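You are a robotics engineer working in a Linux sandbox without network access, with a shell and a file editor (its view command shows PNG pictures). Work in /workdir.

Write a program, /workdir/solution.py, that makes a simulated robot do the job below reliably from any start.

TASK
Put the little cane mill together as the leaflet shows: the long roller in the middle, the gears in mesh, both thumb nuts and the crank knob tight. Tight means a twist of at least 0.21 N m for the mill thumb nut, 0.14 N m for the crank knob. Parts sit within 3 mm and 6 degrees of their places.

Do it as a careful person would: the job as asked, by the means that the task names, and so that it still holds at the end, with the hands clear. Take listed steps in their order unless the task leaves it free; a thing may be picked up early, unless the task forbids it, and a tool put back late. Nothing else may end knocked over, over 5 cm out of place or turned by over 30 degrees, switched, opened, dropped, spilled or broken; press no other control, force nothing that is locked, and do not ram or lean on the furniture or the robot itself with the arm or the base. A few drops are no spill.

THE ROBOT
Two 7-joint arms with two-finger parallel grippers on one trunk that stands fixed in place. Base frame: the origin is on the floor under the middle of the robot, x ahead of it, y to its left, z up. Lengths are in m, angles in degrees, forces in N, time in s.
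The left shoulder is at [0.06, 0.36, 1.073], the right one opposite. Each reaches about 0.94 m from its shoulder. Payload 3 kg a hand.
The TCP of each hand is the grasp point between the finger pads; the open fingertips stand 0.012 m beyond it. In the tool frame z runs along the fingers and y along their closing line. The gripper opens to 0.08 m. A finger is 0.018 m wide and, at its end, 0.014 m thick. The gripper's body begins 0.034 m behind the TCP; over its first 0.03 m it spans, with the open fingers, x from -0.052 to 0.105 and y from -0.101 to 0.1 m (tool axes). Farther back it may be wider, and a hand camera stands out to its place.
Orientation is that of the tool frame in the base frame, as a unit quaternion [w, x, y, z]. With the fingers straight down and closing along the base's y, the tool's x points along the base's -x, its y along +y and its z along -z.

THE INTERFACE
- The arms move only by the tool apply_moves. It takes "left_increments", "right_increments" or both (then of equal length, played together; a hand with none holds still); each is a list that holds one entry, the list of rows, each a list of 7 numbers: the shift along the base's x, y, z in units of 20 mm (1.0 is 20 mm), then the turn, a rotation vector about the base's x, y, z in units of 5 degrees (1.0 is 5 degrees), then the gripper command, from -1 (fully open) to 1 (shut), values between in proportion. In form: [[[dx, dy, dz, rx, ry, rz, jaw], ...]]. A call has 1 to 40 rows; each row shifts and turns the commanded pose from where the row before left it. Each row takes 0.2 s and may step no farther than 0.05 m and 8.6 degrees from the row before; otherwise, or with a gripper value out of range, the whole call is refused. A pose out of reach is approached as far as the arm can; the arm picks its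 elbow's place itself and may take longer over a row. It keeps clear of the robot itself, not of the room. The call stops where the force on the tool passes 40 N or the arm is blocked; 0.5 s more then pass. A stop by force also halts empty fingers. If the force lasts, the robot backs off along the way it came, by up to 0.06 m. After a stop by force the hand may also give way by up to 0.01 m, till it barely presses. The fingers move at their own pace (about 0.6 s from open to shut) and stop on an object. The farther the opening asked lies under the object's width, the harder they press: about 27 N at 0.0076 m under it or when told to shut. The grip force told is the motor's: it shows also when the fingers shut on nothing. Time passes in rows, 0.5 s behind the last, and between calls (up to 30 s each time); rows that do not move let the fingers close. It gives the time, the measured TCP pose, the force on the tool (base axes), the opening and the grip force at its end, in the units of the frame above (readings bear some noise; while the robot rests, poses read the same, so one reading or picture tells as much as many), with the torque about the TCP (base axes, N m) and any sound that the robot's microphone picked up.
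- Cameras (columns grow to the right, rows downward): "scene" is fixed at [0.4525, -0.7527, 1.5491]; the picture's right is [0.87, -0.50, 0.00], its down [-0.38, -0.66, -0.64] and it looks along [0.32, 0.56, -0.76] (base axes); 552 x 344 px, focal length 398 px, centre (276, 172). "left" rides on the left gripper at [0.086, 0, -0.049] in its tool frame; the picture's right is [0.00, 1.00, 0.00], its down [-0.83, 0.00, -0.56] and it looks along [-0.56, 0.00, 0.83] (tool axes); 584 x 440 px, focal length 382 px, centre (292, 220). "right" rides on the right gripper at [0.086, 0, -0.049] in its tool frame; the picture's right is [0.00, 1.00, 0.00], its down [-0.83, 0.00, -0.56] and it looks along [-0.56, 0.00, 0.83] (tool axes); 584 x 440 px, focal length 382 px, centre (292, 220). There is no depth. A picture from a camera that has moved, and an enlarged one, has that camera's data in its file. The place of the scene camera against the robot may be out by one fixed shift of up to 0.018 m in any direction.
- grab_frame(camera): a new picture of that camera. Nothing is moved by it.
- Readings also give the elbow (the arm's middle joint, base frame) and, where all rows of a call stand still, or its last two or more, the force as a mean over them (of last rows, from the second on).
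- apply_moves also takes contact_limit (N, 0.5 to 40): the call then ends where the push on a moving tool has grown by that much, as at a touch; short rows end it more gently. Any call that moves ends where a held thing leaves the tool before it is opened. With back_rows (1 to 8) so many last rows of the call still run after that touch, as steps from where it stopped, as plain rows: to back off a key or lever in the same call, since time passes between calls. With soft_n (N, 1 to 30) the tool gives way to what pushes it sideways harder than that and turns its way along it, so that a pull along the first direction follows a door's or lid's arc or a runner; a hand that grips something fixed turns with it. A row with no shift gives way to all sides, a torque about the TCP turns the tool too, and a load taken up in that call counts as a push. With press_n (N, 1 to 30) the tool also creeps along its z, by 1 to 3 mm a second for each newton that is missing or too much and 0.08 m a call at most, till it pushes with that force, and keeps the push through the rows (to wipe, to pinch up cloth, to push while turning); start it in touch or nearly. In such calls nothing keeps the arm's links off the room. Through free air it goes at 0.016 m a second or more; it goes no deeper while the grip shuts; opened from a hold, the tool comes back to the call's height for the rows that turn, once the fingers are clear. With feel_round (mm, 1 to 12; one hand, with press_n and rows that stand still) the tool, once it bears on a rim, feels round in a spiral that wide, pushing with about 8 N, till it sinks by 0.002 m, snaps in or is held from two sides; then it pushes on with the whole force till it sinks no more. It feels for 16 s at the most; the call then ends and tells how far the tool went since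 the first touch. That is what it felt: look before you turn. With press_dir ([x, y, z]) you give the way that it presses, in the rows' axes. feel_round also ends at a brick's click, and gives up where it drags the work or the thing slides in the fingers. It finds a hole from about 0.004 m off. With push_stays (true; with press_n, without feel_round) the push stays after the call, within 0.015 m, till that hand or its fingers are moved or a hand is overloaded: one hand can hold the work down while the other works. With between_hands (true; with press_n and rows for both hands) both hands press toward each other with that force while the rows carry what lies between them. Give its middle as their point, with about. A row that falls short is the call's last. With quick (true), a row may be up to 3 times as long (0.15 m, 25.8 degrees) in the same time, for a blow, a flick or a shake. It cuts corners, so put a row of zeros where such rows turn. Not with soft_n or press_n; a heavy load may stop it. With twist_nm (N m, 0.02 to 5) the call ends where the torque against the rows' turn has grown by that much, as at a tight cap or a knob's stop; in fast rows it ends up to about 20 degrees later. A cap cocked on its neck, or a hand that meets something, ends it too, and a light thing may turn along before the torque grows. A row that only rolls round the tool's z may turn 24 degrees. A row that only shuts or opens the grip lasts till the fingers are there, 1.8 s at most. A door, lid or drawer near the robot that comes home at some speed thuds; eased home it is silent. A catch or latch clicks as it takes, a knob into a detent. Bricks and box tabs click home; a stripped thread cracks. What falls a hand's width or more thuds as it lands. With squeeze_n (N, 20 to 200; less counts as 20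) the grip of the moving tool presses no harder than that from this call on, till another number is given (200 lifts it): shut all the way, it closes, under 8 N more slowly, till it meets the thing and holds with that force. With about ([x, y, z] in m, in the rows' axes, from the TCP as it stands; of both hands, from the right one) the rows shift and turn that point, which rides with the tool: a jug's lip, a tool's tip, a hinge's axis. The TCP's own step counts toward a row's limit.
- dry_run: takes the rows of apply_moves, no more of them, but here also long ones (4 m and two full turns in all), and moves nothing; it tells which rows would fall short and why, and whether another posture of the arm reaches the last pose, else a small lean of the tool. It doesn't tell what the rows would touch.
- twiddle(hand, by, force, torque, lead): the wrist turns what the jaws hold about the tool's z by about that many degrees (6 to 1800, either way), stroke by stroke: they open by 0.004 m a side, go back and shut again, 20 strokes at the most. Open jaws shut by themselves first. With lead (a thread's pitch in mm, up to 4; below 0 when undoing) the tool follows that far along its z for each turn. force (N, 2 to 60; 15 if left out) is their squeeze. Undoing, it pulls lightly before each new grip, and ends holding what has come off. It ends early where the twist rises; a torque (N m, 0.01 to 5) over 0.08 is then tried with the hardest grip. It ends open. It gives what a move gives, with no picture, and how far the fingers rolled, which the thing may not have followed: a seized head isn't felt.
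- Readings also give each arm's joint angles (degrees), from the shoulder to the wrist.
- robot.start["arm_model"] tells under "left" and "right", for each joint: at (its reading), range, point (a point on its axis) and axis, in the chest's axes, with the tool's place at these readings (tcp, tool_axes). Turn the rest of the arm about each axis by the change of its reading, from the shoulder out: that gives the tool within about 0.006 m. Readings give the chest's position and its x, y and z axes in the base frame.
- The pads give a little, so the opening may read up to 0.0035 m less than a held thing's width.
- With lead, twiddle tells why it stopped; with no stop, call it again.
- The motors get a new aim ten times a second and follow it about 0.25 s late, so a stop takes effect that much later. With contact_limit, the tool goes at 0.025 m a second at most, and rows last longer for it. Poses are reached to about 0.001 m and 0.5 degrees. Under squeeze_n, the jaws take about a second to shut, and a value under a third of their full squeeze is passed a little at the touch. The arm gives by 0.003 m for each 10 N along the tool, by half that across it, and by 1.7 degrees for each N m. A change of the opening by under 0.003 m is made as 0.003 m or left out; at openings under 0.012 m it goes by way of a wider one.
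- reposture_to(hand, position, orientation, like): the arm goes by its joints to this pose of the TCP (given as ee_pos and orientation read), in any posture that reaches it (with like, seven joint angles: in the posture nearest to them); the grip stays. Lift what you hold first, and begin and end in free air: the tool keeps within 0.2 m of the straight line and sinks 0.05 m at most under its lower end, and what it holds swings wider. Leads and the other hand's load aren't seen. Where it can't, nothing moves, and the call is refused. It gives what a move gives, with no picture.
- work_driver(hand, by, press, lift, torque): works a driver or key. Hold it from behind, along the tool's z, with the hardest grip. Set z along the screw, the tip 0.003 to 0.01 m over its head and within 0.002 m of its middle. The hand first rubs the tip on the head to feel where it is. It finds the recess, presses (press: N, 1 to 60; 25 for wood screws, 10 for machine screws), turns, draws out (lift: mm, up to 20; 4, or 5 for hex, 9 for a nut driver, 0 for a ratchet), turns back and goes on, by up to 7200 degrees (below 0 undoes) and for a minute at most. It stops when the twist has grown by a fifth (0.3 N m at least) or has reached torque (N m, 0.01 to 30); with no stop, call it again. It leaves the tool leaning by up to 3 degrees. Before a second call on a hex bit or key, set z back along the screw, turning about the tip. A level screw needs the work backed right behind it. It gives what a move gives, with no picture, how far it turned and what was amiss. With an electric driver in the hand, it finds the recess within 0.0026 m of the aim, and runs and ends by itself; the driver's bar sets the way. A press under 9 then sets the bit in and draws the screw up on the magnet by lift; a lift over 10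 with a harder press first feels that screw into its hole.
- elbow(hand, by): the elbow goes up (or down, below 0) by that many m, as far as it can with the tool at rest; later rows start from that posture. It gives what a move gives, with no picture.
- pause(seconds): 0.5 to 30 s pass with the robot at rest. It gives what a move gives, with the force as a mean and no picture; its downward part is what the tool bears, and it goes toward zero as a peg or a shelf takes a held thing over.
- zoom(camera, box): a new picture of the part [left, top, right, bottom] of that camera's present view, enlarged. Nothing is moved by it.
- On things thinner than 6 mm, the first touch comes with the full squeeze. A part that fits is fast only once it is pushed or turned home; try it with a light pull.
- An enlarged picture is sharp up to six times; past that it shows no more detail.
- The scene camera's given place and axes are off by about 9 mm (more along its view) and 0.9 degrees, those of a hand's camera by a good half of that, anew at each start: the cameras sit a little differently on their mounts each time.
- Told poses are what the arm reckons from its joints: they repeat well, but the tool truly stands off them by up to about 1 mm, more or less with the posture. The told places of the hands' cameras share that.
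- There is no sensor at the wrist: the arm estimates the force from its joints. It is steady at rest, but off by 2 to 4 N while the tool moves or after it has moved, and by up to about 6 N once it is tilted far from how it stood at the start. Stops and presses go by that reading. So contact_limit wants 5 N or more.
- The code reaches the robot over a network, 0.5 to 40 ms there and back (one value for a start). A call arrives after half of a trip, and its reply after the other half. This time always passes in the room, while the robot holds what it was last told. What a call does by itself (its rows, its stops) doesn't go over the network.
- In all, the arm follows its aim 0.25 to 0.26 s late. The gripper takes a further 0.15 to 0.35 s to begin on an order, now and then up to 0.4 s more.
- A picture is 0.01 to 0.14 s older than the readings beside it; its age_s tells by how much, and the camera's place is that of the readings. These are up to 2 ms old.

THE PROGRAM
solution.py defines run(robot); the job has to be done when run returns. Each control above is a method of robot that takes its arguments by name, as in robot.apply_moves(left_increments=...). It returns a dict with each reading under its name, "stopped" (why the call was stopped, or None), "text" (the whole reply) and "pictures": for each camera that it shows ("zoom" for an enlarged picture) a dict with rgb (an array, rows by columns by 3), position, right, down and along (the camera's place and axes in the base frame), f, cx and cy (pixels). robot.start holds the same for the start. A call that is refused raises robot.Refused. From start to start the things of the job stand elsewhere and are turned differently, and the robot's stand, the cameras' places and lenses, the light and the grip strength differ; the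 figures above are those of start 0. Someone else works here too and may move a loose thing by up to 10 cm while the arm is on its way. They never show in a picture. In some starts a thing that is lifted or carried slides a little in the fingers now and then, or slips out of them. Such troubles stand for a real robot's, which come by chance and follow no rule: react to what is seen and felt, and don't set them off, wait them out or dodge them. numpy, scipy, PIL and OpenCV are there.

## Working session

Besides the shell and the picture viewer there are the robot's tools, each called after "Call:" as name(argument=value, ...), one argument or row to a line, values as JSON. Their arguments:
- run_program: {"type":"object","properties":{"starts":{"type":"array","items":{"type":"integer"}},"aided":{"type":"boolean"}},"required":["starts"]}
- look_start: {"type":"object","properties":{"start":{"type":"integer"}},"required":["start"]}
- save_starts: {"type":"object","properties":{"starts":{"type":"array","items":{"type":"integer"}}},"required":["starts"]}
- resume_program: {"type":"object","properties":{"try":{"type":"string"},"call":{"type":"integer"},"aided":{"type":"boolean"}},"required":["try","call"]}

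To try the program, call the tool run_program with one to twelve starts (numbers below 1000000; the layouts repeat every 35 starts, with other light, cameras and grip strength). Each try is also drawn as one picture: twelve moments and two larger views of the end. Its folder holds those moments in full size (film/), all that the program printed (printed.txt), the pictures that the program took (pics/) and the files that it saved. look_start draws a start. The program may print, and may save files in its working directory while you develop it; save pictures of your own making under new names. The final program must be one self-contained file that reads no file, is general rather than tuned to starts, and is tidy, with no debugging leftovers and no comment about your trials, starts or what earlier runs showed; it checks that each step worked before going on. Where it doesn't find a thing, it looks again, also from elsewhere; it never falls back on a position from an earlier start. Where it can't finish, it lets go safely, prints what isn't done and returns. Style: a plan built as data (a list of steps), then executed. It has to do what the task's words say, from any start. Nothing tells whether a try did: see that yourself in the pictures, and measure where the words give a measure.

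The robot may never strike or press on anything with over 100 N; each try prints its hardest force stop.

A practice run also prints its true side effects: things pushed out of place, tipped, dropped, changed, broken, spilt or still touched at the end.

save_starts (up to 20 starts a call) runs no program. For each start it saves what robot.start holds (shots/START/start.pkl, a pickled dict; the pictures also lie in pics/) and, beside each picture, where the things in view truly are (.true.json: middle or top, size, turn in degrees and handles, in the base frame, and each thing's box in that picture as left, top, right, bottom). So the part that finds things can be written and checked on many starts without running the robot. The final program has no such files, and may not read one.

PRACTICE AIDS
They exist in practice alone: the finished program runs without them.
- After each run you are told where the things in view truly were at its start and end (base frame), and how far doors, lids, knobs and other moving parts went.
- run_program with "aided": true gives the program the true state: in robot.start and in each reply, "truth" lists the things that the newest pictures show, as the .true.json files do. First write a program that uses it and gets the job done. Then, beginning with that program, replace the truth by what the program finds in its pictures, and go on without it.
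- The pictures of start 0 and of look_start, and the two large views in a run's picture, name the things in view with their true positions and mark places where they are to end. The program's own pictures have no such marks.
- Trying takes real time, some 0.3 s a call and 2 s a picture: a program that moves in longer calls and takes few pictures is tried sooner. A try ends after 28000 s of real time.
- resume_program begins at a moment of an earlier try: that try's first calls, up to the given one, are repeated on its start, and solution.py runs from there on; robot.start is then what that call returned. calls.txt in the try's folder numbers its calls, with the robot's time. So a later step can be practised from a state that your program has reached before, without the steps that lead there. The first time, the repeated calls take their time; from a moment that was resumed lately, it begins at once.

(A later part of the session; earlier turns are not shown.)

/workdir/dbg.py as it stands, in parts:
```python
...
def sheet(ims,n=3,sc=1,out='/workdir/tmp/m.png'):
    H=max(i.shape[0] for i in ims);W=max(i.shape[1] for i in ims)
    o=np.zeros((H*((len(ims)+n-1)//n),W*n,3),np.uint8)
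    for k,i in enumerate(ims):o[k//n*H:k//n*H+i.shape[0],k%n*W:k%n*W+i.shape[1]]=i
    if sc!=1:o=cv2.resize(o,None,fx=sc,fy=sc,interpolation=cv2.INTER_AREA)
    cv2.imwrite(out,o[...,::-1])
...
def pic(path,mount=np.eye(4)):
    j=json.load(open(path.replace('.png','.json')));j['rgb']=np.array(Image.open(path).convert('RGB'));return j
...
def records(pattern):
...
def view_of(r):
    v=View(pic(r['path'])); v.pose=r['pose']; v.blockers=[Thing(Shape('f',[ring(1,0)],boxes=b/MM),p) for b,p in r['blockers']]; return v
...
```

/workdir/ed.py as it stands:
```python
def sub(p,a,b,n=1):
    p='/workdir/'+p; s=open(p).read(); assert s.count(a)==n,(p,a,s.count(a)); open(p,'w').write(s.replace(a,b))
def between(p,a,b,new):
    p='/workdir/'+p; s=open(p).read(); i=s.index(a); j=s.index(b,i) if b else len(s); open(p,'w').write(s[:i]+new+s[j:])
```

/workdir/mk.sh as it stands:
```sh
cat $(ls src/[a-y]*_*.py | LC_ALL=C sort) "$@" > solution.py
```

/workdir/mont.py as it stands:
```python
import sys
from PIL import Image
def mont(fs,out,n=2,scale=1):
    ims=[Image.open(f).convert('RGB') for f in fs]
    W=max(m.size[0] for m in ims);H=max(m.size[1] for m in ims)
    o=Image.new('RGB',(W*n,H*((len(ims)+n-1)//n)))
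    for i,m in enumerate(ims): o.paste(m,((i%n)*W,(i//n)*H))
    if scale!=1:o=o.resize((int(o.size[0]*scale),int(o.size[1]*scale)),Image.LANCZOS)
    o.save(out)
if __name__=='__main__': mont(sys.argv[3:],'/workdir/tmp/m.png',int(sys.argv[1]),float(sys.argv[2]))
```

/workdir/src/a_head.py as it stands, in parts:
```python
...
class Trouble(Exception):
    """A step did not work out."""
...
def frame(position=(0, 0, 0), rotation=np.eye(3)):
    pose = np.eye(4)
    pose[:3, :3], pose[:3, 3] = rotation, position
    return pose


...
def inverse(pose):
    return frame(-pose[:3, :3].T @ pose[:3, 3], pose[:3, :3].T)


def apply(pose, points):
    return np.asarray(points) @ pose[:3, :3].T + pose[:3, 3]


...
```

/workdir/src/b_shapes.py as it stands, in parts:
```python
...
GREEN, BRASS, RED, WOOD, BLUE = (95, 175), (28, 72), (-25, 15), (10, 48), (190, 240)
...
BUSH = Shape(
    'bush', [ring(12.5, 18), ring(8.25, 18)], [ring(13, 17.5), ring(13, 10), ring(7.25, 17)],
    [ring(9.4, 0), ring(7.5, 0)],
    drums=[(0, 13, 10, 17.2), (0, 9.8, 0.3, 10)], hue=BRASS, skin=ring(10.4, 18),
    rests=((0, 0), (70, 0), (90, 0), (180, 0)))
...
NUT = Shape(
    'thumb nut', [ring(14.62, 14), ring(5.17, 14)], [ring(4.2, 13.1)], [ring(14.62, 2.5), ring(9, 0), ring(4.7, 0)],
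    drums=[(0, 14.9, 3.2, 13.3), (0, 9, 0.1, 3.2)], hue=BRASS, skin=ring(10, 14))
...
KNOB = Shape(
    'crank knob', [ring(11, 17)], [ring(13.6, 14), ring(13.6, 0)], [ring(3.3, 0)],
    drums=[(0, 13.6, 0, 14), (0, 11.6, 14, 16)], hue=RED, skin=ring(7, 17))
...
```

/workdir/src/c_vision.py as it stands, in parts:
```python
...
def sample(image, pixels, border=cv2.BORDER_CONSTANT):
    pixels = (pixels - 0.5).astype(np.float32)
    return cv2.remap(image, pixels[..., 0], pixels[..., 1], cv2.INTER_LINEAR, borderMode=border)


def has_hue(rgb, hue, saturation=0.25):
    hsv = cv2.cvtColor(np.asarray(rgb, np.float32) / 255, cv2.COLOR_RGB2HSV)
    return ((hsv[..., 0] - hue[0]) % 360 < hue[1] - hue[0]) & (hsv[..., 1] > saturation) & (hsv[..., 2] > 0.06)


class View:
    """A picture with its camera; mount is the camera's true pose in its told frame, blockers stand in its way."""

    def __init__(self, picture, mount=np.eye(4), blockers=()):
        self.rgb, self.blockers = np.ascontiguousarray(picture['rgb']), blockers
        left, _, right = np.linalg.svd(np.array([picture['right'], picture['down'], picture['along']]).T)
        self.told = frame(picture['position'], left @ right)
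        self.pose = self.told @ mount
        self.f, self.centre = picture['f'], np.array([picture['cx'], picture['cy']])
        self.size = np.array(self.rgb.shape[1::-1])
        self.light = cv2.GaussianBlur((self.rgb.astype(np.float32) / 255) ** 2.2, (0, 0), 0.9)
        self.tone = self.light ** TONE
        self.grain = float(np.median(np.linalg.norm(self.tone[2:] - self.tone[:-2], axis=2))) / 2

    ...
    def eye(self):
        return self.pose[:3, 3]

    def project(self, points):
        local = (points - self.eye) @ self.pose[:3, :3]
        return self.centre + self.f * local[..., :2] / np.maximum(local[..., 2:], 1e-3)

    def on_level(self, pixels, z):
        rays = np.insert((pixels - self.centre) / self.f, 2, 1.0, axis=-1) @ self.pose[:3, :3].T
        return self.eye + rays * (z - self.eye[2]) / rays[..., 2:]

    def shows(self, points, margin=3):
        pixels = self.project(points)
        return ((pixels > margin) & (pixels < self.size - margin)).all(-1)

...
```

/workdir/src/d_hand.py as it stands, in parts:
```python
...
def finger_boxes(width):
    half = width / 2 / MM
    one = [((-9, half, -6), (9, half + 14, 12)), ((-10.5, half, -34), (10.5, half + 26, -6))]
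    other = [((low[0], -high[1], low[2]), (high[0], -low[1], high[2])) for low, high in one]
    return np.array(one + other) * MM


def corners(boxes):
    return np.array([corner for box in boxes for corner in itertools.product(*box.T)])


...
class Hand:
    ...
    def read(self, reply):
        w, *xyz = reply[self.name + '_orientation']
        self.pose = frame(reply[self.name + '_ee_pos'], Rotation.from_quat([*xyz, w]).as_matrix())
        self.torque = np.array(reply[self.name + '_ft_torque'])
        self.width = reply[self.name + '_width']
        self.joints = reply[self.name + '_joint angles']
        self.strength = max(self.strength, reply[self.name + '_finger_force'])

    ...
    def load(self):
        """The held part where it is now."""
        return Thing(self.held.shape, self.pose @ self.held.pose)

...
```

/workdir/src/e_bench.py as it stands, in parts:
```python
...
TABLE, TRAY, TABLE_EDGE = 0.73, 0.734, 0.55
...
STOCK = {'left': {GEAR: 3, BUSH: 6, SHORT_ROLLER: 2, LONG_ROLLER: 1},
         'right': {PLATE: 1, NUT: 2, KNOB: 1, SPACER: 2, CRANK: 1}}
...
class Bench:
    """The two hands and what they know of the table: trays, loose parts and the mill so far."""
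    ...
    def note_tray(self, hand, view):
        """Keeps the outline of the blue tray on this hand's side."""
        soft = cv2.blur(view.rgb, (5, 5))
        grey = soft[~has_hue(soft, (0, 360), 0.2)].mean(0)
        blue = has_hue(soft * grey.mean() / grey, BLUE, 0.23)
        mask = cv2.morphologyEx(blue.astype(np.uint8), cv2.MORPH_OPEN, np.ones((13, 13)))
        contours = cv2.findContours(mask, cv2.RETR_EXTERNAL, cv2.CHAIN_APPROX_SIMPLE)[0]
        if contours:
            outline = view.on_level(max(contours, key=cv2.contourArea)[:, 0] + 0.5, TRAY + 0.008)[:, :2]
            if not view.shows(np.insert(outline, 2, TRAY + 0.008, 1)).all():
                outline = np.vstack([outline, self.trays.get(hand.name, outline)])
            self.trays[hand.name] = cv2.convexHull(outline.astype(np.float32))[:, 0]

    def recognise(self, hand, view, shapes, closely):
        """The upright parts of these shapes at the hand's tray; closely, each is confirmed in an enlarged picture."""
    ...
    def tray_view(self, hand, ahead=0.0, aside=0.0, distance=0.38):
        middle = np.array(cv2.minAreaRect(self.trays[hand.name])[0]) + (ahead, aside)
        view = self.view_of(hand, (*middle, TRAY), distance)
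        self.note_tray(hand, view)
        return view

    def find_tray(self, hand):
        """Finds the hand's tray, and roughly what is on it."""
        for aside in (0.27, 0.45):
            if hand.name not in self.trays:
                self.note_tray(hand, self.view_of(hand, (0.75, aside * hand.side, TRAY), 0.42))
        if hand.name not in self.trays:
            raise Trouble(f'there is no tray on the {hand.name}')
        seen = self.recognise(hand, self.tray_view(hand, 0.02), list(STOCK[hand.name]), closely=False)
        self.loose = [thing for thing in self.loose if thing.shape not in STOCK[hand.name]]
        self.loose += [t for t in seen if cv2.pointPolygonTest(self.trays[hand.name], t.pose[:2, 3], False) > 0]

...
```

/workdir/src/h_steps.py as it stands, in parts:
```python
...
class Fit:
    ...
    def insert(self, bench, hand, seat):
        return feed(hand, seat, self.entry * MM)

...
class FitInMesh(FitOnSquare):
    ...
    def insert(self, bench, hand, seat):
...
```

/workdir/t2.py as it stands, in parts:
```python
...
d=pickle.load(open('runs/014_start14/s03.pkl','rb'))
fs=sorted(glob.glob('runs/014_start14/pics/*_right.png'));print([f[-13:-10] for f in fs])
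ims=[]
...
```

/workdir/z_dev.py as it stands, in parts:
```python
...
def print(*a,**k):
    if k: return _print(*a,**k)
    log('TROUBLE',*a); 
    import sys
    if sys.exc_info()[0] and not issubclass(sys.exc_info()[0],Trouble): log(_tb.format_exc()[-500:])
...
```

```bash
cd /workdir && sed -n 1,31p src/c_vision.py; sed -n 120,136p src/c_vision.py; sed -n 294,312p src/c_vision.py; sed -n 79,86p src/d_hand.py; grep -n "hue=" src/b_shapes.py | cut -c1-140
cat > tr3.py <<'E'
exec(open('dbg.py').read())
# start pictures of all starts: left,right
seen={}
for f in sorted(glob.glob('runs/*_start*')):
    s=int(f.split('start')[1].split('_')[0]) if f.split('start')[1].split('_')[0].isdigit() else None
    if s is None: continue
    if os.path.exists(f+'/pics/002_left.png') and len(glob.glob(f+'/pics/0[5-7]?_right.png'))>2: seen[s]=f
print(len(seen),sorted(seen))
pickle.dump(seen,open('tmp/wholes.pkl','wb'))
ims=[]
for s,f in sorted(seen.items()):
    p=sorted(p for p in glob.glob(f+'/pics/*_right.png') if '000_' not in p)[0]
    im=cv2.resize(np.array(Image.open(p).convert('RGB')),None,fx=.22,fy=.22,interpolation=cv2.INTER_AREA); cv2.putText(im,str(s),(2,12),0,.4,(255,255,0),1); ims.append(im)
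sheet(ims,10)
E
python tr3.py
```

```text
# ---------------------------------------------------------------- seeing

TONE = 0.23  # the power of light in which contrast counts alike in sun and shade
CONVINCING = 0.6  # the share of a part's edges that a picture has to show


def edge_field(tone, blur, mask=1):
    """Thin edges as doubled-angle vectors, spread by blur px; a clean edge has length 1."""
    dx, dy = (cv2.Sobel(tone, cv2.CV_32F, *order) / 8 for order in ((1, 0), (0, 1)))
    channel = (dx * dx + dy * dy).argmax(2)[..., None]
    dx, dy = (np.take_along_axis(d, channel, 2)[..., 0] for d in (dx, dy))
    size = np.hypot(dx, dy) + 1e-9
    floor = max(2.2 * float(np.median(size)), 0.004)
    thin = cv2.Canny((dx * 2e4).astype(np.int16), (dy * 2e4).astype(np.int16),
                     floor * 2e4, floor * 3e4, L2gradient=True) > 0
    weight = mask * thin / (size + floor) / size
    vectors = np.dstack([(dx * dx - dy * dy) * weight, 2 * dx * dy * weight])
    return cv2.GaussianBlur(vectors, (0, 0), blur) * (blur * 2.5)


def doubled(tangents):
    """The doubled-angle vectors of the normals to these image tangents."""
    x, y = tangents[..., 0], tangents[..., 1]
    return np.stack([y * y - x * x, -2 * x * y], -1)


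def sample(image, pixels, border=cv2.BORDER_CONSTANT):
    pixels = (pixels - 0.5).astype(np.float32)
    return cv2.remap(image, pixels[..., 0], pixels[..., 1], cv2.INTER_LINEAR, borderMode=border)


        """The share of the part's edges that the picture has, and their number; edges that run alike count less."""
        edges = self.visible([thing], others)
        if len(edges) < max(15, 0.45 * len(self.visible([thing]))) or not self.coloured(thing):
            return 0.0, 0.0
        directions = doubled(self.trace(edges)[1])
        weights = 1 - directions @ directions.mean(0)
        return weights @ self.bears_out(edges) / max(weights.sum(), 0.35 * len(edges)), weights.sum()

    def coloured(self, thing):
        """Whether the picture has the part's colour where the part would be."""
        if thing.shape.hue is None:
            return True
        points = apply(thing.pose, thing.shape.skin[:, :3])
        points = points[self.shows(points)]
        return len(points) > 0 and has_hue(sample(self.rgb, self.project(points)[None]), thing.shape.hue, 0.12).mean() > 0.45


def strays(view, shape, spots, known, tile):
    """Poses near these spots, lying any way, at which edges that no known thing explains resemble the part."""
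    unexplained = np.ones(view.rgb.shape[:2], np.uint8)
    for pixel in view.project(view.visible(known)[:, :3]).astype(int) if known else ():
        cv2.circle(unexplained, pixel.tolist(), 2, 0, -1)
    vectors = edge_field(view.tone, 1.5, unexplained)
    steps = np.arange(-tile / 2, tile / 2, 0.002)
    shifts = np.array(list(itertools.product(steps, steps, [0])))
    if shape.hue:
        tinted = cv2.erode(has_hue(view.rgb, shape.hue, 0.15).astype(np.uint8), np.ones((5, 5)))
        reach = 1 + 2 * np.linalg.norm(shape.skin[:, :3] - shape.middle, axis=1).min() / tile
        spots = [spot for spot in spots if sample(tinted, view.project(spot + reach * shifts)[None]).any()]
    found = []
    for poses, spot in itertools.product(list(stances(shape)), spots):
        slides = view.project(spot + shifts) - view.project(spot)
        best = (0.0, None)
        for pose in poses:
            pose = shifted(pose, spot)
            eye = apply(inverse(pose), view.eye)
    @property
    def blockers(self):
        return [Thing(Shape('fingers', [ring(1, 0)], boxes=finger_boxes(self.width) / MM), self.pose)]

    @property
    def slid(self):
        """The held part as low as it may come to hang: fingers that lose the long roller's square catch its thread."""
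        if self.held.shape is not LONG_ROLLER or self.held_width > 0.015:
117:    period=180, hue=GREEN, skin=oblong(60, 14, 30, 8))
119:    'base', [oblong(119.4, 54.4, 17.6)], boxes=BASE.boxes / MM, period=180, hue=GREEN, skin=oblong(110, 45, 18, 12))
123:    drums=[(0, 13, 10, 17.2), (0, 9.8, 0.3, 10)], hue=BRASS, skin=ring(10.4, 18),
144:    boxes=[((-116, -20, 0.3), (116, 20, 9.5))], period=180, hue=GREEN, skin=oblong(110, 16, 10, 8),
148:    drums=[(0, 14.9, 3.2, 13.3), (0, 9, 0.1, 3.2)], hue=BRASS, skin=ring(10, 14))
157:    period=360, hue=WOOD, skin=np.vstack([ring(4, z, 74) for z in (30, 50)]),
161:    drums=[(0, 13.6, 0, 14), (0, 11.6, 14, 16)], hue=RED, skin=ring(7, 17))
13 [3, 4, 9, 18, 22, 24, 34, 45, 50, 57, 67, 71, 72]
```

View /workdir/tmp/m.png

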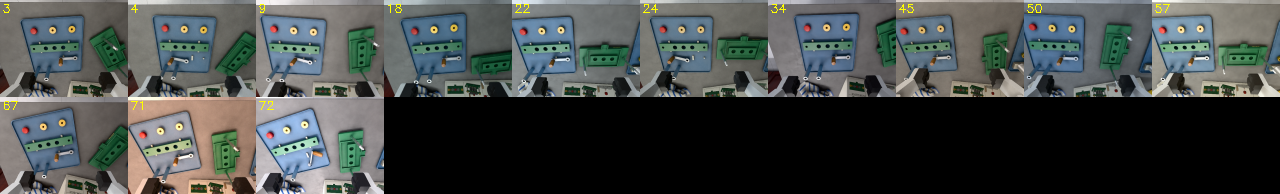

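```bash
cd /workdir && cat > tr3.py <<'E'
exec(open('dbg.py').read())
seen={}
for f in sorted(glob.glob('runs/*_start*')):
    t=f.split('start')[1]
    if not t.isdigit(): continue
    L=sorted(p for p in glob.glob(f+'/pics/*_left.png') if '000_' not in p); R=sorted(p for p in glob.glob(f+'/pics/*_right.png') if '000_' not in p)
    if len(L)>6 and len(R)>2 and os.path.basename(L[0])[:3]<'005' and int(os.path.basename(R[0]).split('_')[0])>30: seen[int(t)]=(f,L,R)
print(len(seen),sorted(seen))
pickle.dump(seen,open('tmp/wholes.pkl','wb'))
def table(v):
    pts=np.array([(x,y,TABLE) for x in np.arange(.558,.58,.004) for y in np.arange(-.5,.5,.005)])
    pts=pts[v.shows(pts)]
    return np.median(sample(v.rgb,v.project(pts)[None])[0],0)
def guess(rgb):
    px=cv2.blur(rgb,(5,5))[::3,::3].reshape(-1,3).astype(float)+1
    px=px[(px.min(1)>40)&(px.max(1)<250)]
    order=np.argsort(px[:,2]/px[:,0]); n=len(px)
    return np.median(px[order[int(.15*n):int(.45*n)]],0)
def ch(c): return '%+.2f %+.2f'%(np.log(c[0]/c[1]),np.log(c[2]/c[1]))
rows=[]
for s,(f,L,R) in sorted(seen.items()):
    for side,P in (('left',L),('right',R)):
        v=View(pic(P[0])); t=table(v); g=guess(v.rgb); g0=guess(pic(f+f'/pics/000_{side}.png')['rgb'])
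        rows.append([s,side=='right',*np.log(t[[0,2]]/t[1]),*np.log(g[[0,2]]/g[1]),*np.log(g0[[0,2]]/g0[1])])
rows=np.array(rows,float)
print('table',np.percentile(rows[:,2:4],[0,5,50,95,100],axis=0).T)
print('guess-table',np.percentile(rows[:,4:6]-rows[:,2:4],[0,5,50,95,100],axis=0).T)
print('start-table',np.percentile(rows[:,6:8]-rows[:,2:4],[0,5,50,95,100],axis=0).T)
print(rows[np.argsort(rows[:,2]-rows[:,3])][[0,1,2,-3,-2,-1]])
E
python tr3.py; python mont.py 2 0.5 runs/067_start71/pics/000_{left,right}.png runs/067_start75/pics/000_{left,right}.png
```

```text
60 [0, 2, 3, 4, 5, 7, 8, 9, 10, 11, 12, 13, 14, 15, 18, 19, 20, 21, 22, 23, 24, 25, 27, 28, 29, 30, 33, 34, 35, 36, 37, 38, 40, 42, 44, 45, 46, 47, 48, 49, 50, 52, 54, 55, 57, 58, 59, 60, 62, 63, 65, 67, 68, 69, 70, 71, 72, 73, 75, 77]
table [[-0.09 -0.06  0.01  0.08  0.23]
 [-0.15 -0.08 -0.01  0.06  0.08]]
guess-table [[-0.01 -0.01  0.    0.01  0.02]
 [-0.01 -0.01 -0.    0.01  0.01]]
start-table [[-0.02 -0.01  0.    0.01  0.02]
 [-0.02 -0.01  0.    0.01  0.01]]
[[75.    1.   -0.09  0.06 -0.09  0.06 -0.08  0.05]
 [75.    0.   -0.07  0.07 -0.07  0.07 -0.05  0.07]
 [37.    0.   -0.06  0.08 -0.06  0.07 -0.07  0.08]
 [71.    0.    0.11 -0.09  0.11 -0.09  0.11 -0.09]
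 [77.    0.    0.09 -0.12  0.09 -0.11  0.09 -0.11]
 [71.    1.    0.23 -0.15  0.22 -0.16  0.23 -0.15]]
```

View /workdir/tmp/m.png

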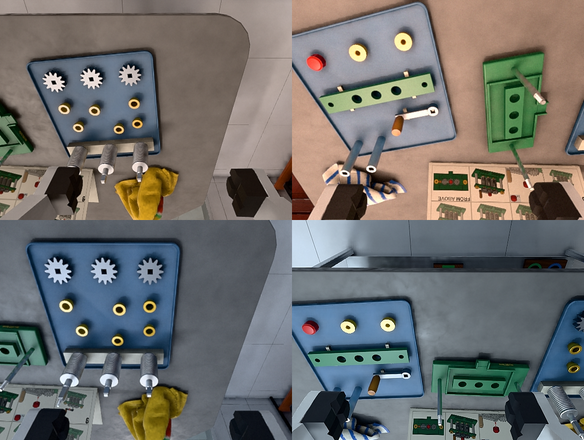

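```bash
cd /workdir && grep -n "View(" src/*.py z_dev.py | cut -c1-150; cat > tr4.py <<'E'
exec(open('dbg.py').read())
def white_of(rgb):
    px=cv2.blur(rgb,(5,5)).reshape(-1,3).astype(float)
    px=px[(px.min(1)>40)&(px.max(1)<250)]
    order=np.argsort(px[:,2]/px[:,0]); n=len(px)
    g=np.median(px[order[int(.15*n):int(.45*n)]],0); return g/g[1]
def bal(rgb,w): return np.where(rgb>245,rgb,np.minimum(rgb/w,255))
if __name__=='__main__':
  res=collections.defaultdict(list); W={}
  import random
  for pat in ('059*','060*'):
    for r in records(pat):
        if random.random()>.25: continue
        if len(r['things'])!=1 or r['things'][0].shape.hue is None or r.get('share',1)<.7: continue
        t=r['things'][0]; v=view_of(r); folder=os.path.dirname(r['path'])
        side='left' if t.shape is BUSH else 'right'
        if (folder,side) not in W: W[folder,side]=white_of(pic(folder+f'/000_{side}.png')['rgb'])
        pts=apply(r['motion']@t.pose if 'motion' in r else t.pose,t.shape.skin[:,:3]); pts=pts[v.shows(pts)]
        if not len(pts): continue
        c=sample(v.rgb,v.project(pts)[None]); b=bal(c,W[folder,side])
        hsv=lambda c:np.median(cv2.cvtColor(np.float32(c)/255,cv2.COLOR_RGB2HSV)[0],0)
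        res[t.shape.name].append([has_hue(c,t.shape.hue,.12).mean(),has_hue(b,t.shape.hue,.12).mean(),*hsv(c)[:2],*hsv(b)[:2]])
  print(r.keys())
  for k,a in res.items():
    a=np.array(a); ok=a[:,0]>.45; a[:,[2,4]]=(a[:,[2,4]]+60)%360-60
    print(k,len(a),'raw ok',ok.sum(),'bal ok',(a[:,1]>.45).sum(),'lost',(ok&(a[:,1]<=.45)).sum(),'hue raw',np.percentile(a[ok,2],[1,50,99]),'bal',np.percentile(a[ok,4],[1,50,99]),'sat',np.percentile(a[ok,3],[1,5,50]),np.percentile(a[ok,5],[1,5,50]))
E
time python tr4.py
```

```text
src/d_hand.py:58:        self.lens = inverse(self.pose) @ View(robot.start['pictures'][name]).told
src/d_hand.py:59:        self.sensor = View(robot.start['pictures'][name])
src/d_hand.py:261:        return View(picture, self.mount, self.blockers)
dict_keys(['n', 'who', 'crc', 'pose', 'blockers', 'things', 'pivot', 'slack', 'span', 'others', 'grain', 'm', 'share', 'path', 'run'])
bush 1042 raw ok 1034 bal ok 1035 lost 0 hue raw [36.84 43.53 60.  ] bal [33.76 43.52 60.  ] sat [0.17 0.22 0.6 ] [0.17 0.22 0.6 ]
thumb nut 419 raw ok 419 bal ok 416 lost 3 hue raw [36.31 43.24 52.17] bal [32.74 44.14 58.24] sat [0.23 0.28 0.7 ] [0.2  0.27 0.69]
top plate 191 raw ok 191 bal ok 191 lost 0 hue raw [119.75 146.22 161.51] bal [141.61 147.52 156.63] sat [0.2  0.23 0.36] [0.21 0.27 0.37]
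base 95 raw ok 89 bal ok 89 lost 0 hue raw [126.22 145.33 160.48] bal [135.88 146.93 157.56] sat [0.24 0.26 0.39] [0.23 0.27 0.4 ]
crank 165 raw ok 164 bal ok 164 lost 0 hue raw [22.85 31.72 36.22] bal [24.98 32.17 36.41] sat [0.4  0.54 0.8 ] [0.42 0.55 0.79]
crank knob 93 raw ok 93 bal ok 93 lost 0 hue raw [-12.67   1.65   5.32] bal [-12.71   1.51   5.32] sat [0.46 0.5  0.74] [0.44 0.45 0.74]
real	1m12.617s
user	1m8.262s
sys	0m3.161s
```

```bash
cd /workdir && python - <<'E'
from ed import sub
sub('src/c_vision.py','''class View:
    """A picture with its camera; mount is the camera's true pose in its told frame, blockers stand in its way."""

    def __init__(self, picture, mount=np.eye(4), blockers=()):
        self.rgb, self.blockers = np.ascontiguousarray(picture['rgb']), blockers
''','''def cast_of(rgb):
    """A camera's colour cast, from a picture in which the grey table takes up much room and the trays are bluer."""
    pixels = cv2.blur(rgb, (5, 5)).reshape(-1, 3).astype(float)
    pixels = pixels[(pixels.min(1) > 25) & (pixels.max(1) < 250)]
    order = np.argsort(pixels[:, 2] / pixels[:, 0])
    grey = np.median(pixels[order[int(0.15 * len(order)):int(0.45 * len(order))]], 0)
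    return grey / grey[1]


class View:
    """A picture with its camera; mount is the camera's true pose in its told frame, blockers stand in its way."""

    def __init__(self, picture, mount=np.eye(4), blockers=(), cast=1.0):
        self.rgb, self.blockers = np.ascontiguousarray(picture['rgb']), blockers
        headroom = 1 - (self.rgb / 255) ** 8  # a glare has lost the cast
        self.colours = np.minimum(self.rgb / cast ** headroom, 255).astype(np.float32)
''')
sub('src/c_vision.py','''        return len(points) > 0 and has_hue(sample(self.rgb, self.project(points)[None]), thing.shape.hue, 0.12).mean() > 0.45
''','''        return len(points) > 0 and has_hue(sample(self.colours, self.project(points)[None]), thing.shape.hue, 0.12).mean() > 0.45
''')
sub('src/c_vision.py','has_hue(view.rgb, shape.hue, 0.15)','has_hue(view.colours, shape.hue, 0.15)')
sub('src/d_hand.py','''        self.lens = inverse(self.pose) @ View(robot.start['pictures'][name]).told
        self.sensor = View(robot.start['pictures'][name])
''','''        self.sensor = View(robot.start['pictures'][name])
        self.lens = inverse(self.pose) @ self.sensor.told
        self.cast = cast_of(self.sensor.rgb)
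''')
sub('src/d_hand.py','return View(picture, self.mount, self.blockers)','return View(picture, self.mount, self.blockers, self.cast)')
E
grep -n "def camera_at" -A8 src/d_hand.py; grep -n "def finger_boxes" -A12 src/*.py
cat > tr5.py <<'E'
exec(open('dbg.py').read())
import random
random.seed(1)
res=collections.defaultdict(list); W={}
for pat in ('059*','060*'):
    for r in records(pat):
        if len(r['things'])!=1 or r['things'][0].shape not in (NUT,BUSH,KNOB) or r.get('share',1)<.7: continue
        if random.random()>(.8 if r['things'][0].shape is NUT else .3): continue
        t=r['things'][0]; j=pic(r['path']); folder=os.path.dirname(r['path'])
        side='left' if t.shape is BUSH else 'right'
        if (folder,side) not in W: W[folder,side]=cast_of(pic(folder+f'/000_{side}.png')['rgb'])
        pts=apply(r['m']@t.pose,t.shape.skin[:,:3]); loc=(pts-r['pose'][:3,3])@r['pose'][:3,:3]; px=np.array([j['cx'],j['cy']])+j['f']*loc[:,:2]/loc[:,2:]
        px=px[((px>3)&(px<np.array(j['rgb'].shape[1::-1])-3)).all(1)]
        if not len(px): continue
        c=sample(j['rgb'],px[None]).astype(float); w=W[folder,side]
        res[t.shape.name].append([has_hue(x,t.shape.hue,.12).mean() for x in [c]+[np.minimum(c/w**(1-(c/255)**k),255) for k in (2,4,8,16)]])
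for k,a in res.items():
    a=np.array(a); print(k,len(a),(a<=.45).sum(0),(a<=.7).sum(0))
E
time python tr5.py
```

```text
246:    def camera_at(self, tool):
247-        self.sensor.pose = tool @ self.lens @ self.mount
248-        return self.sensor
249-
250-    def look(self, points=None, margin=0.004, most=5.0):
251-        """A picture, enlarged round the points if there are any."""
252-        box = None
253-        if points is not None:
254-            pixels, size = self.camera_at(self.pose).project(points), self.sensor.size
src/d_hand.py:18:def finger_boxes(width):
src/d_hand.py-19-    half = width / 2 / MM
src/d_hand.py-20-    one = [((-9, half, -6), (9, half + 14, 12)), ((-10.5, half, -34), (10.5, half + 26, -6))]
src/d_hand.py-21-    other = [((low[0], -high[1], low[2]), (high[0], -low[1], high[2])) for low, high in one]
src/d_hand.py-22-    return np.array(one + other) * MM
src/d_hand.py-23-
src/d_hand.py-24-
src/d_hand.py-25-def corners(boxes):
src/d_hand.py-26-    return np.array([corner for box in boxes for corner in itertools.product(*box.T)])
src/d_hand.py-27-
src/d_hand.py-28-
src/d_hand.py-29-def clearance(tool, width, points):
src/d_hand.py-30-    """The least distance from the hand at this pose to the points; without a width, its fingers don't count."""
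bush 1202 [4 3 3 1 1] [6 4 4 4 3]
thumb nut 1345 [0 4 4 4 7] [ 2  7  7 19 19]
crank knob 124 [0 0 0 0 0] [0 0 0 0 0]
real	0m21.810s
user	0m21.460s
sys	0m0.204s
```

```bash
cd /workdir && python - <<'E'
from ed import sub
sub('src/c_vision.py','''        self.rgb, self.blockers = np.ascontiguousarray(picture['rgb']), blockers
        headroom = 1 - (self.rgb / 255) ** 8  # a glare has lost the cast
        self.colours = np.minimum(self.rgb / cast ** headroom, 255).astype(np.float32)
''','''        self.rgb, self.blockers, self.cast = np.ascontiguousarray(picture['rgb']), blockers, cast
''')
sub('src/c_vision.py','''        """Whether the picture has the part's colour where the part would be."""
''','''        """Whether the picture has the part's colour where the part would be, with the cast or, as in a glare, without."""
''')
sub('src/c_vision.py','''        return len(points) > 0 and has_hue(sample(self.colours, self.project(points)[None]), thing.shape.hue, 0.12).mean() > 0.45
''','''        if len(points) == 0:
            return False
        colours = sample(self.rgb, self.project(points)[None])
        return any(has_hue(colours / cast, thing.shape.hue, 0.12).mean() > 0.45 for cast in (self.cast, 1.0))
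''')
sub('src/c_vision.py','has_hue(view.colours, shape.hue, 0.15)','has_hue(view.rgb / view.cast, shape.hue, 0.15)')
sub('src/e_bench.py','''        soft = cv2.blur(view.rgb, (5, 5))
        grey = soft[~has_hue(soft, (0, 360), 0.2)].mean(0)
        blue = has_hue(soft * grey.mean() / grey, BLUE, 0.23)
        mask = cv2.morphologyEx(blue.astype(np.uint8), cv2.MORPH_OPEN, np.ones((13, 13)))
        contours = cv2.findContours(mask, cv2.RETR_EXTERNAL, cv2.CHAIN_APPROX_SIMPLE)[0]
        if contours:
            outline = view.on_level(max(contours, key=cv2.contourArea)[:, 0] + 0.5, TRAY + 0.008)[:, :2]
            if not view.shows(np.insert(outline, 2, TRAY + 0.008, 1)).all():
                outline = np.vstack([outline, self.trays.get(hand.name, outline)])
            self.trays[hand.name] = cv2.convexHull(outline.astype(np.float32))[:, 0]
''','''        blue = has_hue(cv2.blur(view.rgb, (5, 5)) / view.cast, BLUE, 0.23).astype(np.uint8)
        for box in finger_boxes(hand.width):
            cv2.fillConvexPoly(blue, cv2.convexHull(view.project(apply(hand.pose, corners([box]))).astype(np.int32)), 0)
        mask = cv2.morphologyEx(blue, cv2.MORPH_OPEN, np.ones((13, 13)))
        contours = cv2.findContours(mask, cv2.RETR_EXTERNAL, cv2.CHAIN_APPROX_SIMPLE)[0]
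        if not contours:
            return
        outline = view.on_level(max(contours, key=cv2.contourArea)[:, 0] + 0.5, TRAY + 0.008)[:, :2]
        if not view.shows(np.insert(outline, 2, TRAY + 0.008, 1)).all():
            outline = np.vstack([outline, self.trays.get(hand.name, outline)])
        outline = cv2.convexHull(outline.astype(np.float32))[:, 0]
        if all(0.16 < side < 0.45 for side in cv2.minAreaRect(outline)[1]):
            self.trays[hand.name] = outline
''')
sub('src/e_bench.py','''        for aside in (0.27, 0.45):
            if hand.name not in self.trays:
                self.note_tray(hand, self.view_of(hand, (0.75, aside * hand.side, TRAY), 0.42))
        if hand.name not in self.trays:
            raise Trouble(f'there is no tray on the {hand.name}')
        seen = self.recognise(hand, self.tray_view(hand, 0.02), list(STOCK[hand.name]), closely=False)
''','''        self.trays.pop(hand.name, None)
        ahead, aside = 0.01 * self.setbacks * self.dice.uniform(-1, 1, 2)
        for across in (0.27, 0.45, 0.15):
            if hand.name not in self.trays:
                self.note_tray(hand, self.view_of(hand, (0.75 + ahead, across * hand.side + aside, TRAY), 0.42))
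        if hand.name not in self.trays:
            raise Trouble(f'there is no tray on the {hand.name}')
        seen = self.recognise(hand, self.tray_view(hand, 0.02 + ahead, aside), list(STOCK[hand.name]), closely=False)
''')
E
cat > tr6.py <<'E'
exec(open('dbg.py').read())
seen=pickle.load(open('tmp/wholes.pkl','rb'))
class H: pass
rows=[];ims=[]
for s,(f,L,R) in sorted(seen.items()):
    for side,P in (('left',L),('right',R)):
        j0=pic(f+f'/pics/000_{side}.png'); cast=cast_of(j0['rgb'])
        b=Bench.__new__(Bench); b.trays={}
        h=H(); h.name=side; h.width=.08
        lens=frame((.086,0,-.049),np.array([[0,1,0],[-.83,0,-.56],[-.56,0,.83]]).T)
        out=[]
        for p in P[:2]:
            v=View(pic(p),cast=cast); h.pose=v.told@np.linalg.inv(lens); b.note_tray(h,v)
            r=cv2.minAreaRect(b.trays[side]) if side in b.trays else ((0,0),(0,0),0)
            out+=[*r[0],*sorted(r[1])]
        rows.append([s,side=='right',*out])
        if s in (71,75,37,77):
            v=View(pic(P[0])); im=v.rgb.copy(); cv2.polylines(im,[v.project(np.insert(b.trays[side],2,TRAY+.008,1)).astype(np.int32)],True,(255,0,255),2)
            h.pose=v.told@np.linalg.inv(lens)
            for box in finger_boxes(.08): cv2.polylines(im,[cv2.convexHull(v.project(apply(h.pose, corners([box]))).astype(np.int32))],True,(255,255,0),2)
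            ims.append(im)
rows=np.array(rows,float)
for k in (0,1): print(np.percentile(rows[rows[:,1]==k][:,2:],[0,5,50,95,100],axis=0))
sheet(ims,4,.5)
E
python tr6.py
```

```text
[[0.71 0.14 0.24 0.26 0.71 0.14 0.24 0.26]
 [0.72 0.15 0.24 0.27 0.71 0.15 0.24 0.27]
 [0.73 0.2  0.26 0.28 0.73 0.2  0.25 0.28]
 [0.76 0.3  0.28 0.3  0.75 0.3  0.27 0.29]
 [0.77 0.35 0.29 0.31 0.75 0.36 0.29 0.31]]
[[ 0.75 -0.44  0.27  0.29  0.75 -0.44  0.26  0.32]
 [ 0.75 -0.44  0.27  0.31  0.75 -0.44  0.27  0.32]
 [ 0.76 -0.38  0.28  0.33  0.77 -0.38  0.28  0.34]
 [ 0.79 -0.29  0.28  0.35  0.79 -0.29  0.29  0.35]
 [ 0.79 -0.24  0.29  0.35  0.8  -0.24  0.29  0.37]]
```

View /workdir/tmp/m.png

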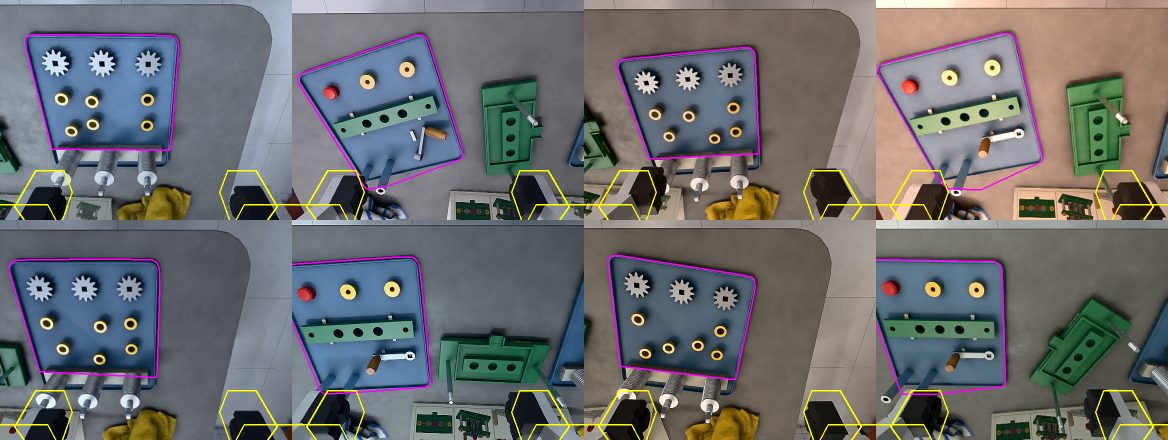

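```bash
cd /workdir && cat runs/067_start69/printed.txt | head -20; cat src/h_steps.py | sed -n 1,215p
```

```text
fit the bush at +0 mm, 20 mm up: the bush is no longer where it was
fit the top plate at +0 mm, 110 mm up: the top plate is not seen in its seat
fit the top plate at +0 mm, 110 mm up: the top plate is not seen in its seat
The mill is put together.
# ---------------------------------------------------------------- the kinds of step

OFFSET_YAWS, SQUARE_YAWS = tuple(range(15, 360, 30)), (0, 90, 180, 270)


@dataclass
class Fit:
    """One part goes to its seat, x along the row and level over the table (mm).

    entry is the height over the seat at which it first meets the mill, onto the shape that it meets,
    mark the radius and the level of what it meets on that, and yaws the turns at which it may sit.
    """
    hand: str
    shape: Shape
    x: float
    level: float
    entry: float
    onto: Shape
    mark: tuple
    yaws: tuple = tuple(range(0, 360, 15))

    @property
    def name(self):
        return f'fit the {self.shape.name} at {self.x:+} mm, {self.level} mm up'

    def seat(self, bench, yaw=0):
        return bench.base @ flat(self.x * MM, 0, self.level * MM, yaw)

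    def choices(self, bench):
        return self.yaws

    def hover(self, seat):
        return shifted(seat, (self.entry * MM + HOVER) * UP)

    def marked(self, bench):
        return apply(bench.base, ring(self.mark[0], self.mark[1] + 0.5, self.x)[:, :3])

    def receiver(self, bench):
        """The fitted part that this one goes onto; None for the base."""
        return None if self.onto is BASE else bench.fitted_at([self.onto], 0 if self.onto is PLATE else self.x)

    def is_seated(self, bench, thing):
        off = inverse(self.seat(bench)) @ thing.pose
        return np.abs(off[:3, 3]).max() < 0.0035 and lean_of(off) < 9

    def note_seated(self, bench, pose):
        bench.fitted.append(Thing(self.shape, flat(self.x * MM, 0, self.level * MM, yaw_of(inverse(bench.base) @ pose))))

    def own(self, bench):
        """The part that this step has fitted, or None."""
        return next((part for part in bench.fitted if part.shape is self.shape
                     and np.abs(part.pose[:3, 3] / MM - (self.x, 0, self.level)).max() < 12), None)

    def review(self, bench):
        """Strikes the part off the mill if it stood free in the base and is now seen there from no side."""
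        hand, part = bench.hands[self.hand], self.own(bench)
        if part and self.shape is not SPACER and part is bench.fitted_at([BUSH, *ROLLERS], self.x):
            thing = bench.placed(part)
            for yaw in (0, 60, -60):
                bench.face(hand, thing.middle, 0.28, yaw)
                seen, share = settle_freely(hand.look(thing.hull), thing, bench.rest_of_mill(part), 0.6)
                if share > CONVINCING and separation(seen, thing) < 0.008:
                    return
            bench.fitted.remove(part)
            bench.last_seen = thing.middle

    def gather(self, bench):
        """Finds the parts of this shape that have gone astray and sets them right, unless one sits in the seat."""
        hand, searching = bench.hands[self.hand], True
        for _ in range(6):
            if searching and bench.misses(self.shape):
                hints = [shifted(self.seat(bench, yaw), share * self.entry * MM * UP)
                         for yaw in self.choices(bench)[:3 if self.shape.period else 1] for share in (0, 0.5, 1)]
                thing = search(bench, self.shape, hints)
                if thing and self.is_seated(bench, thing):
                    return self.note_seated(bench, thing.pose)
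                searching = thing is not None
                bench.loose += [thing] if thing else []
            astray = [thing for thing in bench.known(self.shape) if not is_handy(bench, hand, thing)]
            if not any(set_right(bench, thing) for thing in astray):
                break
        if not bench.known(self.shape):
            raise Lost(f'no {self.shape.name} is to be found')
        for thing in astray:
            if thing in bench.loose and (is_on_mill(bench, thing) or astray == bench.known(self.shape)):
                bench.forget(thing)
                raise Lost(f'the {self.shape.name} lies where no hand can set it right')

    def choose(self, bench, hand):
        """The part to take, the tool's pose on it and the yaw at which to seat it."""
        grip, mill = GRIPS[self.shape], bench.mill
        width = grip.width * MM + 2 * GAP
        there = nearby(bench.obstacles(), self.seat(bench))
        things = [thing for thing in bench.known(self.shape) if is_handy(bench, hand, thing)]

        def cost_of_seating(tool, yaw):
            seat = self.seat(bench, yaw)
            cost = awkwardness(hand, seat @ tool, width - GAP, there) + bench.whim()
            if cost < 10:
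                camera = hand.camera_at(self.hover(seat) @ tool)
                for weight, points in ((6, Thing(self.shape, self.hover(seat)).top), (2, self.marked(bench))):
                    cost += weight * (1 - camera.unhidden(points, mill).mean())
            return cost

        options = []
        for tool in grip.poses():
            seating, yaw = min((cost_of_seating(tool, yaw), yaw) for yaw in self.choices(bench))
            for thing in things:
                here = nearby(bench.obstacles(but=thing), thing.pose)
                options += [(seating + awkwardness(hand, pose @ tool, width, here) + 6 * (1 + tool[2, 2]) + bench.whim(),
                             thing, pose, tool, yaw) for pose in turns(thing.pose, self.shape.period)]
        if not options:
            raise Trouble(f'no {self.shape.name} is to be had')
        _, thing, thing.pose, tool, yaw = min(options, key=first)
        return thing, tool, yaw

    def sight(self, bench, hand, yaw):
        """Measures the mill from where the hand will bring the part. Returns the seat."""
        spot = np.array([self.x, 0, self.mark[1]])
        if bench.refit(hand.look(), (4, 4, 3, 0, 0, 1), spot) < 0.6 * CONVINCING:
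            raise Trouble('the mill is not where it was')
        return self.sight_closely(bench, hand, yaw) if self.mark[0] < STUD else self.seat(bench, yaw)

    def sight_closely(self, bench, hand, yaw):
        part, mark = self.receiver(bench), self.marked(bench)
        view = hand.look(mark, margin=0.012)
        motion, share = fit(view, [bench.placed(part) if part else bench.mill[0]], view.facing(mark.mean(0)),
                            (1, 1, 0.1, 0, 0, 0), (2, 2, 0, 0, 0, 0), bench.rest_of_mill(part), grain=0.3)
        return motion @ self.seat(bench, yaw) if share > 0.8 * CONVINCING else self.seat(bench, yaw)

    def insert(self, bench, hand, seat):
        return feed(hand, seat, self.entry * MM)

    def check(self, bench, hand, seat):
        thing = Thing(self.shape, seat)
        view, top = hand.look(thing.hull), self.shape.height * UP
        seen, share = settle(view, thing, (2, 2, 2, 1, 1, 3), (2, 2, 3, 0, 0, 0), bench.mill)
        if share < CONVINCING:
            seen, share = settle_freely(view, seen, bench.mill, 0.6)
        if share < CONVINCING or lean_of(seen.pose) > 9 or np.abs(apply(seen.pose, top) - apply(seat, top)).max() > 0.0035:
            raise Trouble(f'the {self.shape.name} is not seen in its seat')

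    def __call__(self, bench):
        hand, width = bench.hands[self.hand], GRIPS[self.shape].width * MM
        if not self.own(bench):
            self.gather(bench)
        if self.own(bench):
            return
        thing, tool, yaw = self.choose(bench, hand)
        hand.jaws(width + 2 * GAP)
        bench.travel(hand, self.hover(self.seat(bench, yaw)) @ tool)
        seat = self.sight(bench, hand, yaw)
        take(bench, hand, thing, tool, width)
        for _ in range(3):
            bench.travel(hand, self.hover(seat) @ inverse(hand.held.pose))
            if not gauge(hand, bench.mill):
                raise Trouble(f'the {self.shape.name} does not sit well in the fingers')
            hand.home_in(self.hover(seat) @ inverse(hand.held.pose), pace=0.005, spin=3)
            if self.insert(bench, hand, seat):
                break
        else:
            raise Trouble(f'the {self.shape.name} does not go in')
        seat = flat(*seat[:3, 3], yaw_of(hand.load.pose))
        release(bench, hand)
        self.check(bench, hand, seat)
        self.note_seated(bench, seat)


@dataclass
class FitOnSquare(Fit):
    """The part goes onto a roller's square as that stands."""

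    def choices(self, bench):
        return yaw_of(self.receiver(bench).pose) + np.array(SQUARE_YAWS)

    def sight_closely(self, bench, hand, yaw):
        part, seat = self.receiver(bench), self.seat(bench, yaw)
        roller = bench.placed(part)
        view = hand.look(roller.hull[roller.hull[:, 2] > seat[2, 3] - 0.005])
        seen, share = settle_turned(view, roller, (1, 1, 0.5, 0, 0, 10), bench.rest_of_mill(part), 15)
        if share < CONVINCING:
            raise Trouble("the roller's square is not to be seen")
        bench.correct(part, seen)
        return flat(*seen.pose[:2, 3], seat[2, 3], yaw_of(seat) + wrap(yaw_of(seen.pose) - yaw_of(seat), 90))


@dataclass
class FitInMesh(FitOnSquare):
    """The gears go on in the order of x. Each is turned into mesh with the last one, and then drawn back
    as far as the roller's play goes, to leave room for the next."""

    def partners(self, bench):
        return [part for part in bench.fitted if part.shape is GEAR][-1:]

    def sight_closely(self, bench, hand, yaw):
        for part in self.partners(bench):
            gear = bench.placed(part)
            seen, share = settle(hand.look(gear.hull), gear, (1, 1, 0.5, 0, 0, 5), (1.5, 1.5, 0, 0, 0, 15),
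                                 bench.rest_of_mill(part), 0.4)
            if share > CONVINCING:
                bench.correct(part, seen)
        return super().sight_closely(bench, hand, yaw)

    def miss(self, bench, seat):
        """By how much a gear in this seat has to be turned to give the teeth most room."""
        other = bench.placed(self.partners(bench)[0]).pose
        bearing = np.degrees(np.arctan2(*(seat - other)[1::-1, 3]))
        return wrap(2 * bearing + 15 - yaw_of(other) - yaw_of(seat), 30)

    def mesh(self, bench, hand, seat):
        """Lowers the gear that is started on its square, turned and drawn aside in several ways till it goes down."""
        if not feed(hand, seat, self.entry * MM, GEAR.height - 0.001):
            return False
        miss, entry = self.miss(bench, seat), GEAR.height + 0.001
        for away, extra in ((1, 0), (0, 0), (1.6, 0), (0.7, 3), (0.7, -3), (1.4, 5), (1.4, -5)):
```

```bash
cd /workdir && ls runs/067_start69/ ; head -3 runs/067_start69/calls.txt | cut -c1-200; python - <<'E'
import re
L=open('/workdir/runs/067_start69/calls.txt').read().split('\n')
print(len(L))
# find presses (feed)
for l in L:
    if 'press_n' in l and 'right' in l: print(l[:150])
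E
```

```text
calls.txt
film
film.png
pics
printed.txt
solution.py
1 1.6 s apply_moves
2 2.3 s apply_moves
3 3.0 s apply_moves
1378
```

```bash
cd /workdir && ls runs/067_start69/pics/*.png | awk -F/ '{print $NF}' | sed 's/.png//; s/_zoom/z/; s/_left/L/; s/_right/R/' | sort -n | tr '\n' ' ' | cut -c1-3000
```

```text
000L 000R 000_scene 004L 009L 014L 018L 022L 027L 032L 037L 042L 043z 044z 045z 046z 047z 048z 049z 050z 051z 052z 053z 054z 055z 056z 057z 060R 064R 068R 073R 078R 083R 087R 090R 094R 095z 096z 097z 098z 100z 101z 102z 103z 104z 105z 111R 115R 129R 135R 148R 155L 169R 175L 176z 180z 191z 197z 203L 204z 209z 220R 227L 228z 229z 231z 235z 239z 245L 246z 251z 261z 268z 274L 275z 280z 292z 299z 304L 305z 310z 322z 329z 334L 335z 341z 352z 360z 364L 365z 370z 381z 388z 395R 396z 401z 412z 420z 425R 426z 431z 440z 450z 455R 460R 472R 480R 490R 494R 495R 499z 505z 514R 524R 525z 526z 527z 529z 535z 538z 542z 548R 553R 564R 570R 579R 584R 585R 587R 591z 597z 616R 617z 618z 619z 621z 626z 629z 633z 640R 645R 656R 662R 669L 670z 673z 684z 691z 696L 697z 702z 714z 721z 726L 727z 732z 743z 751z 757R 758z 763z 774z 781z 786z 798z 810z 822z 833z 839z 880z 891z 964R 965z 971z 980z 987z 992z 1004z 1015z 1026z 1037z 1113L 1114z 1120z 1130z 1137z 1142L 1143z 1144z 1147z 1158z 1169z 1174L 1175z 1176z 1181z 1192z 1201z 1208R 1209z 1214z 1225z 1232z 1237R 1238z 1243z 1252z 1259z 1264z 1276z 1286z 1298z 1308z 1312R 1317z 1335R 1338z 1356R 1361z 
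```

```bash
cd /workdir/runs/067_start69/pics && python ../../../mont.py 4 0.5 499_zoom.png 505_zoom.png 524_right.png 529_zoom.png 542_zoom.png 579_right.png 597_zoom.png 616_right.png 621_zoom.png 633_zoom.png 640_right.png 662_right.png; ls /workdir/tmp/m.png -la
```

```text
-rw-r--r-- 1 agent agent 1091548 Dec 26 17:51 /workdir/tmp/m.png
```

View /workdir/tmp/m.png

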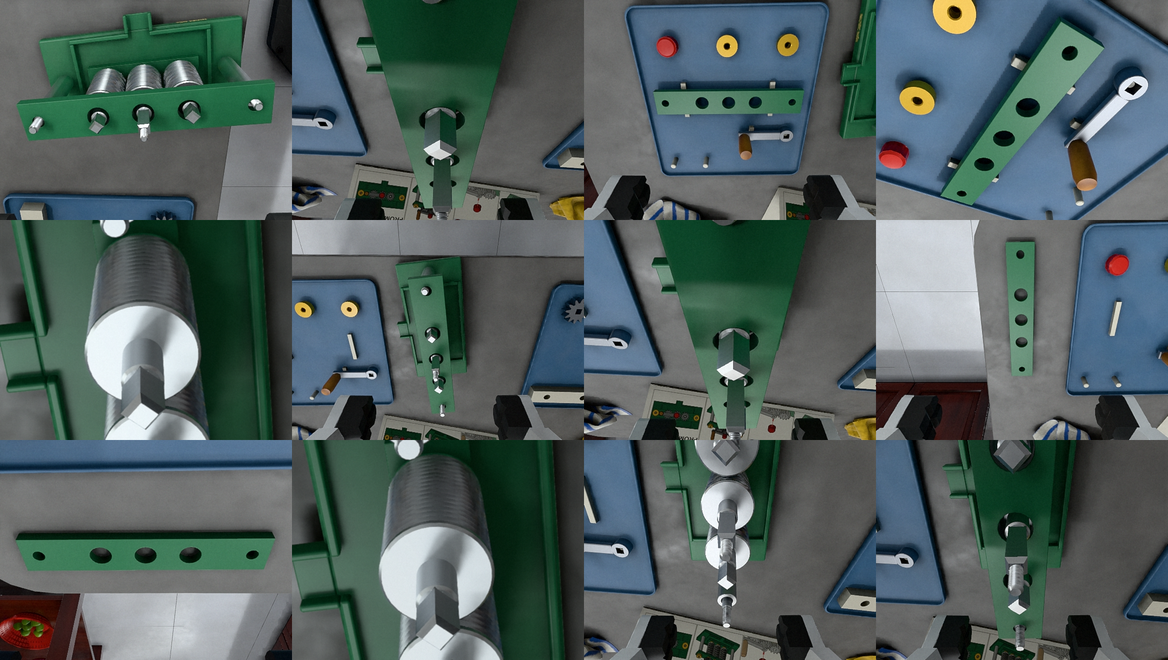

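```bash
cd /workdir && cat go.sh && sh go.sh "" "" 13 && wc -l solution.py
```

```text
# sh go.sh [run step] [until] : build dev solution; prints the call to resume from
if [ -n "$2" ]; then R="('$1',$2)"; python3 -c "
import pickle,glob;f=glob.glob('/workdir/runs/$1*')[0];print(f,'call',pickle.load(open(f+'/s%02d.pkl'%$2,'rb'))['n'])"; else R=None; fi
touch extra.py; (cat extra.py; echo "def run(robot): dev_run(robot,$R,${3:-99},globals().get('then'))") > tmp/tail.py
sh mk.sh z_dev.py tmp/tail.py && python3 -c "import ast;ast.parse(open('solution.py').read())"
2399 solution.py
```

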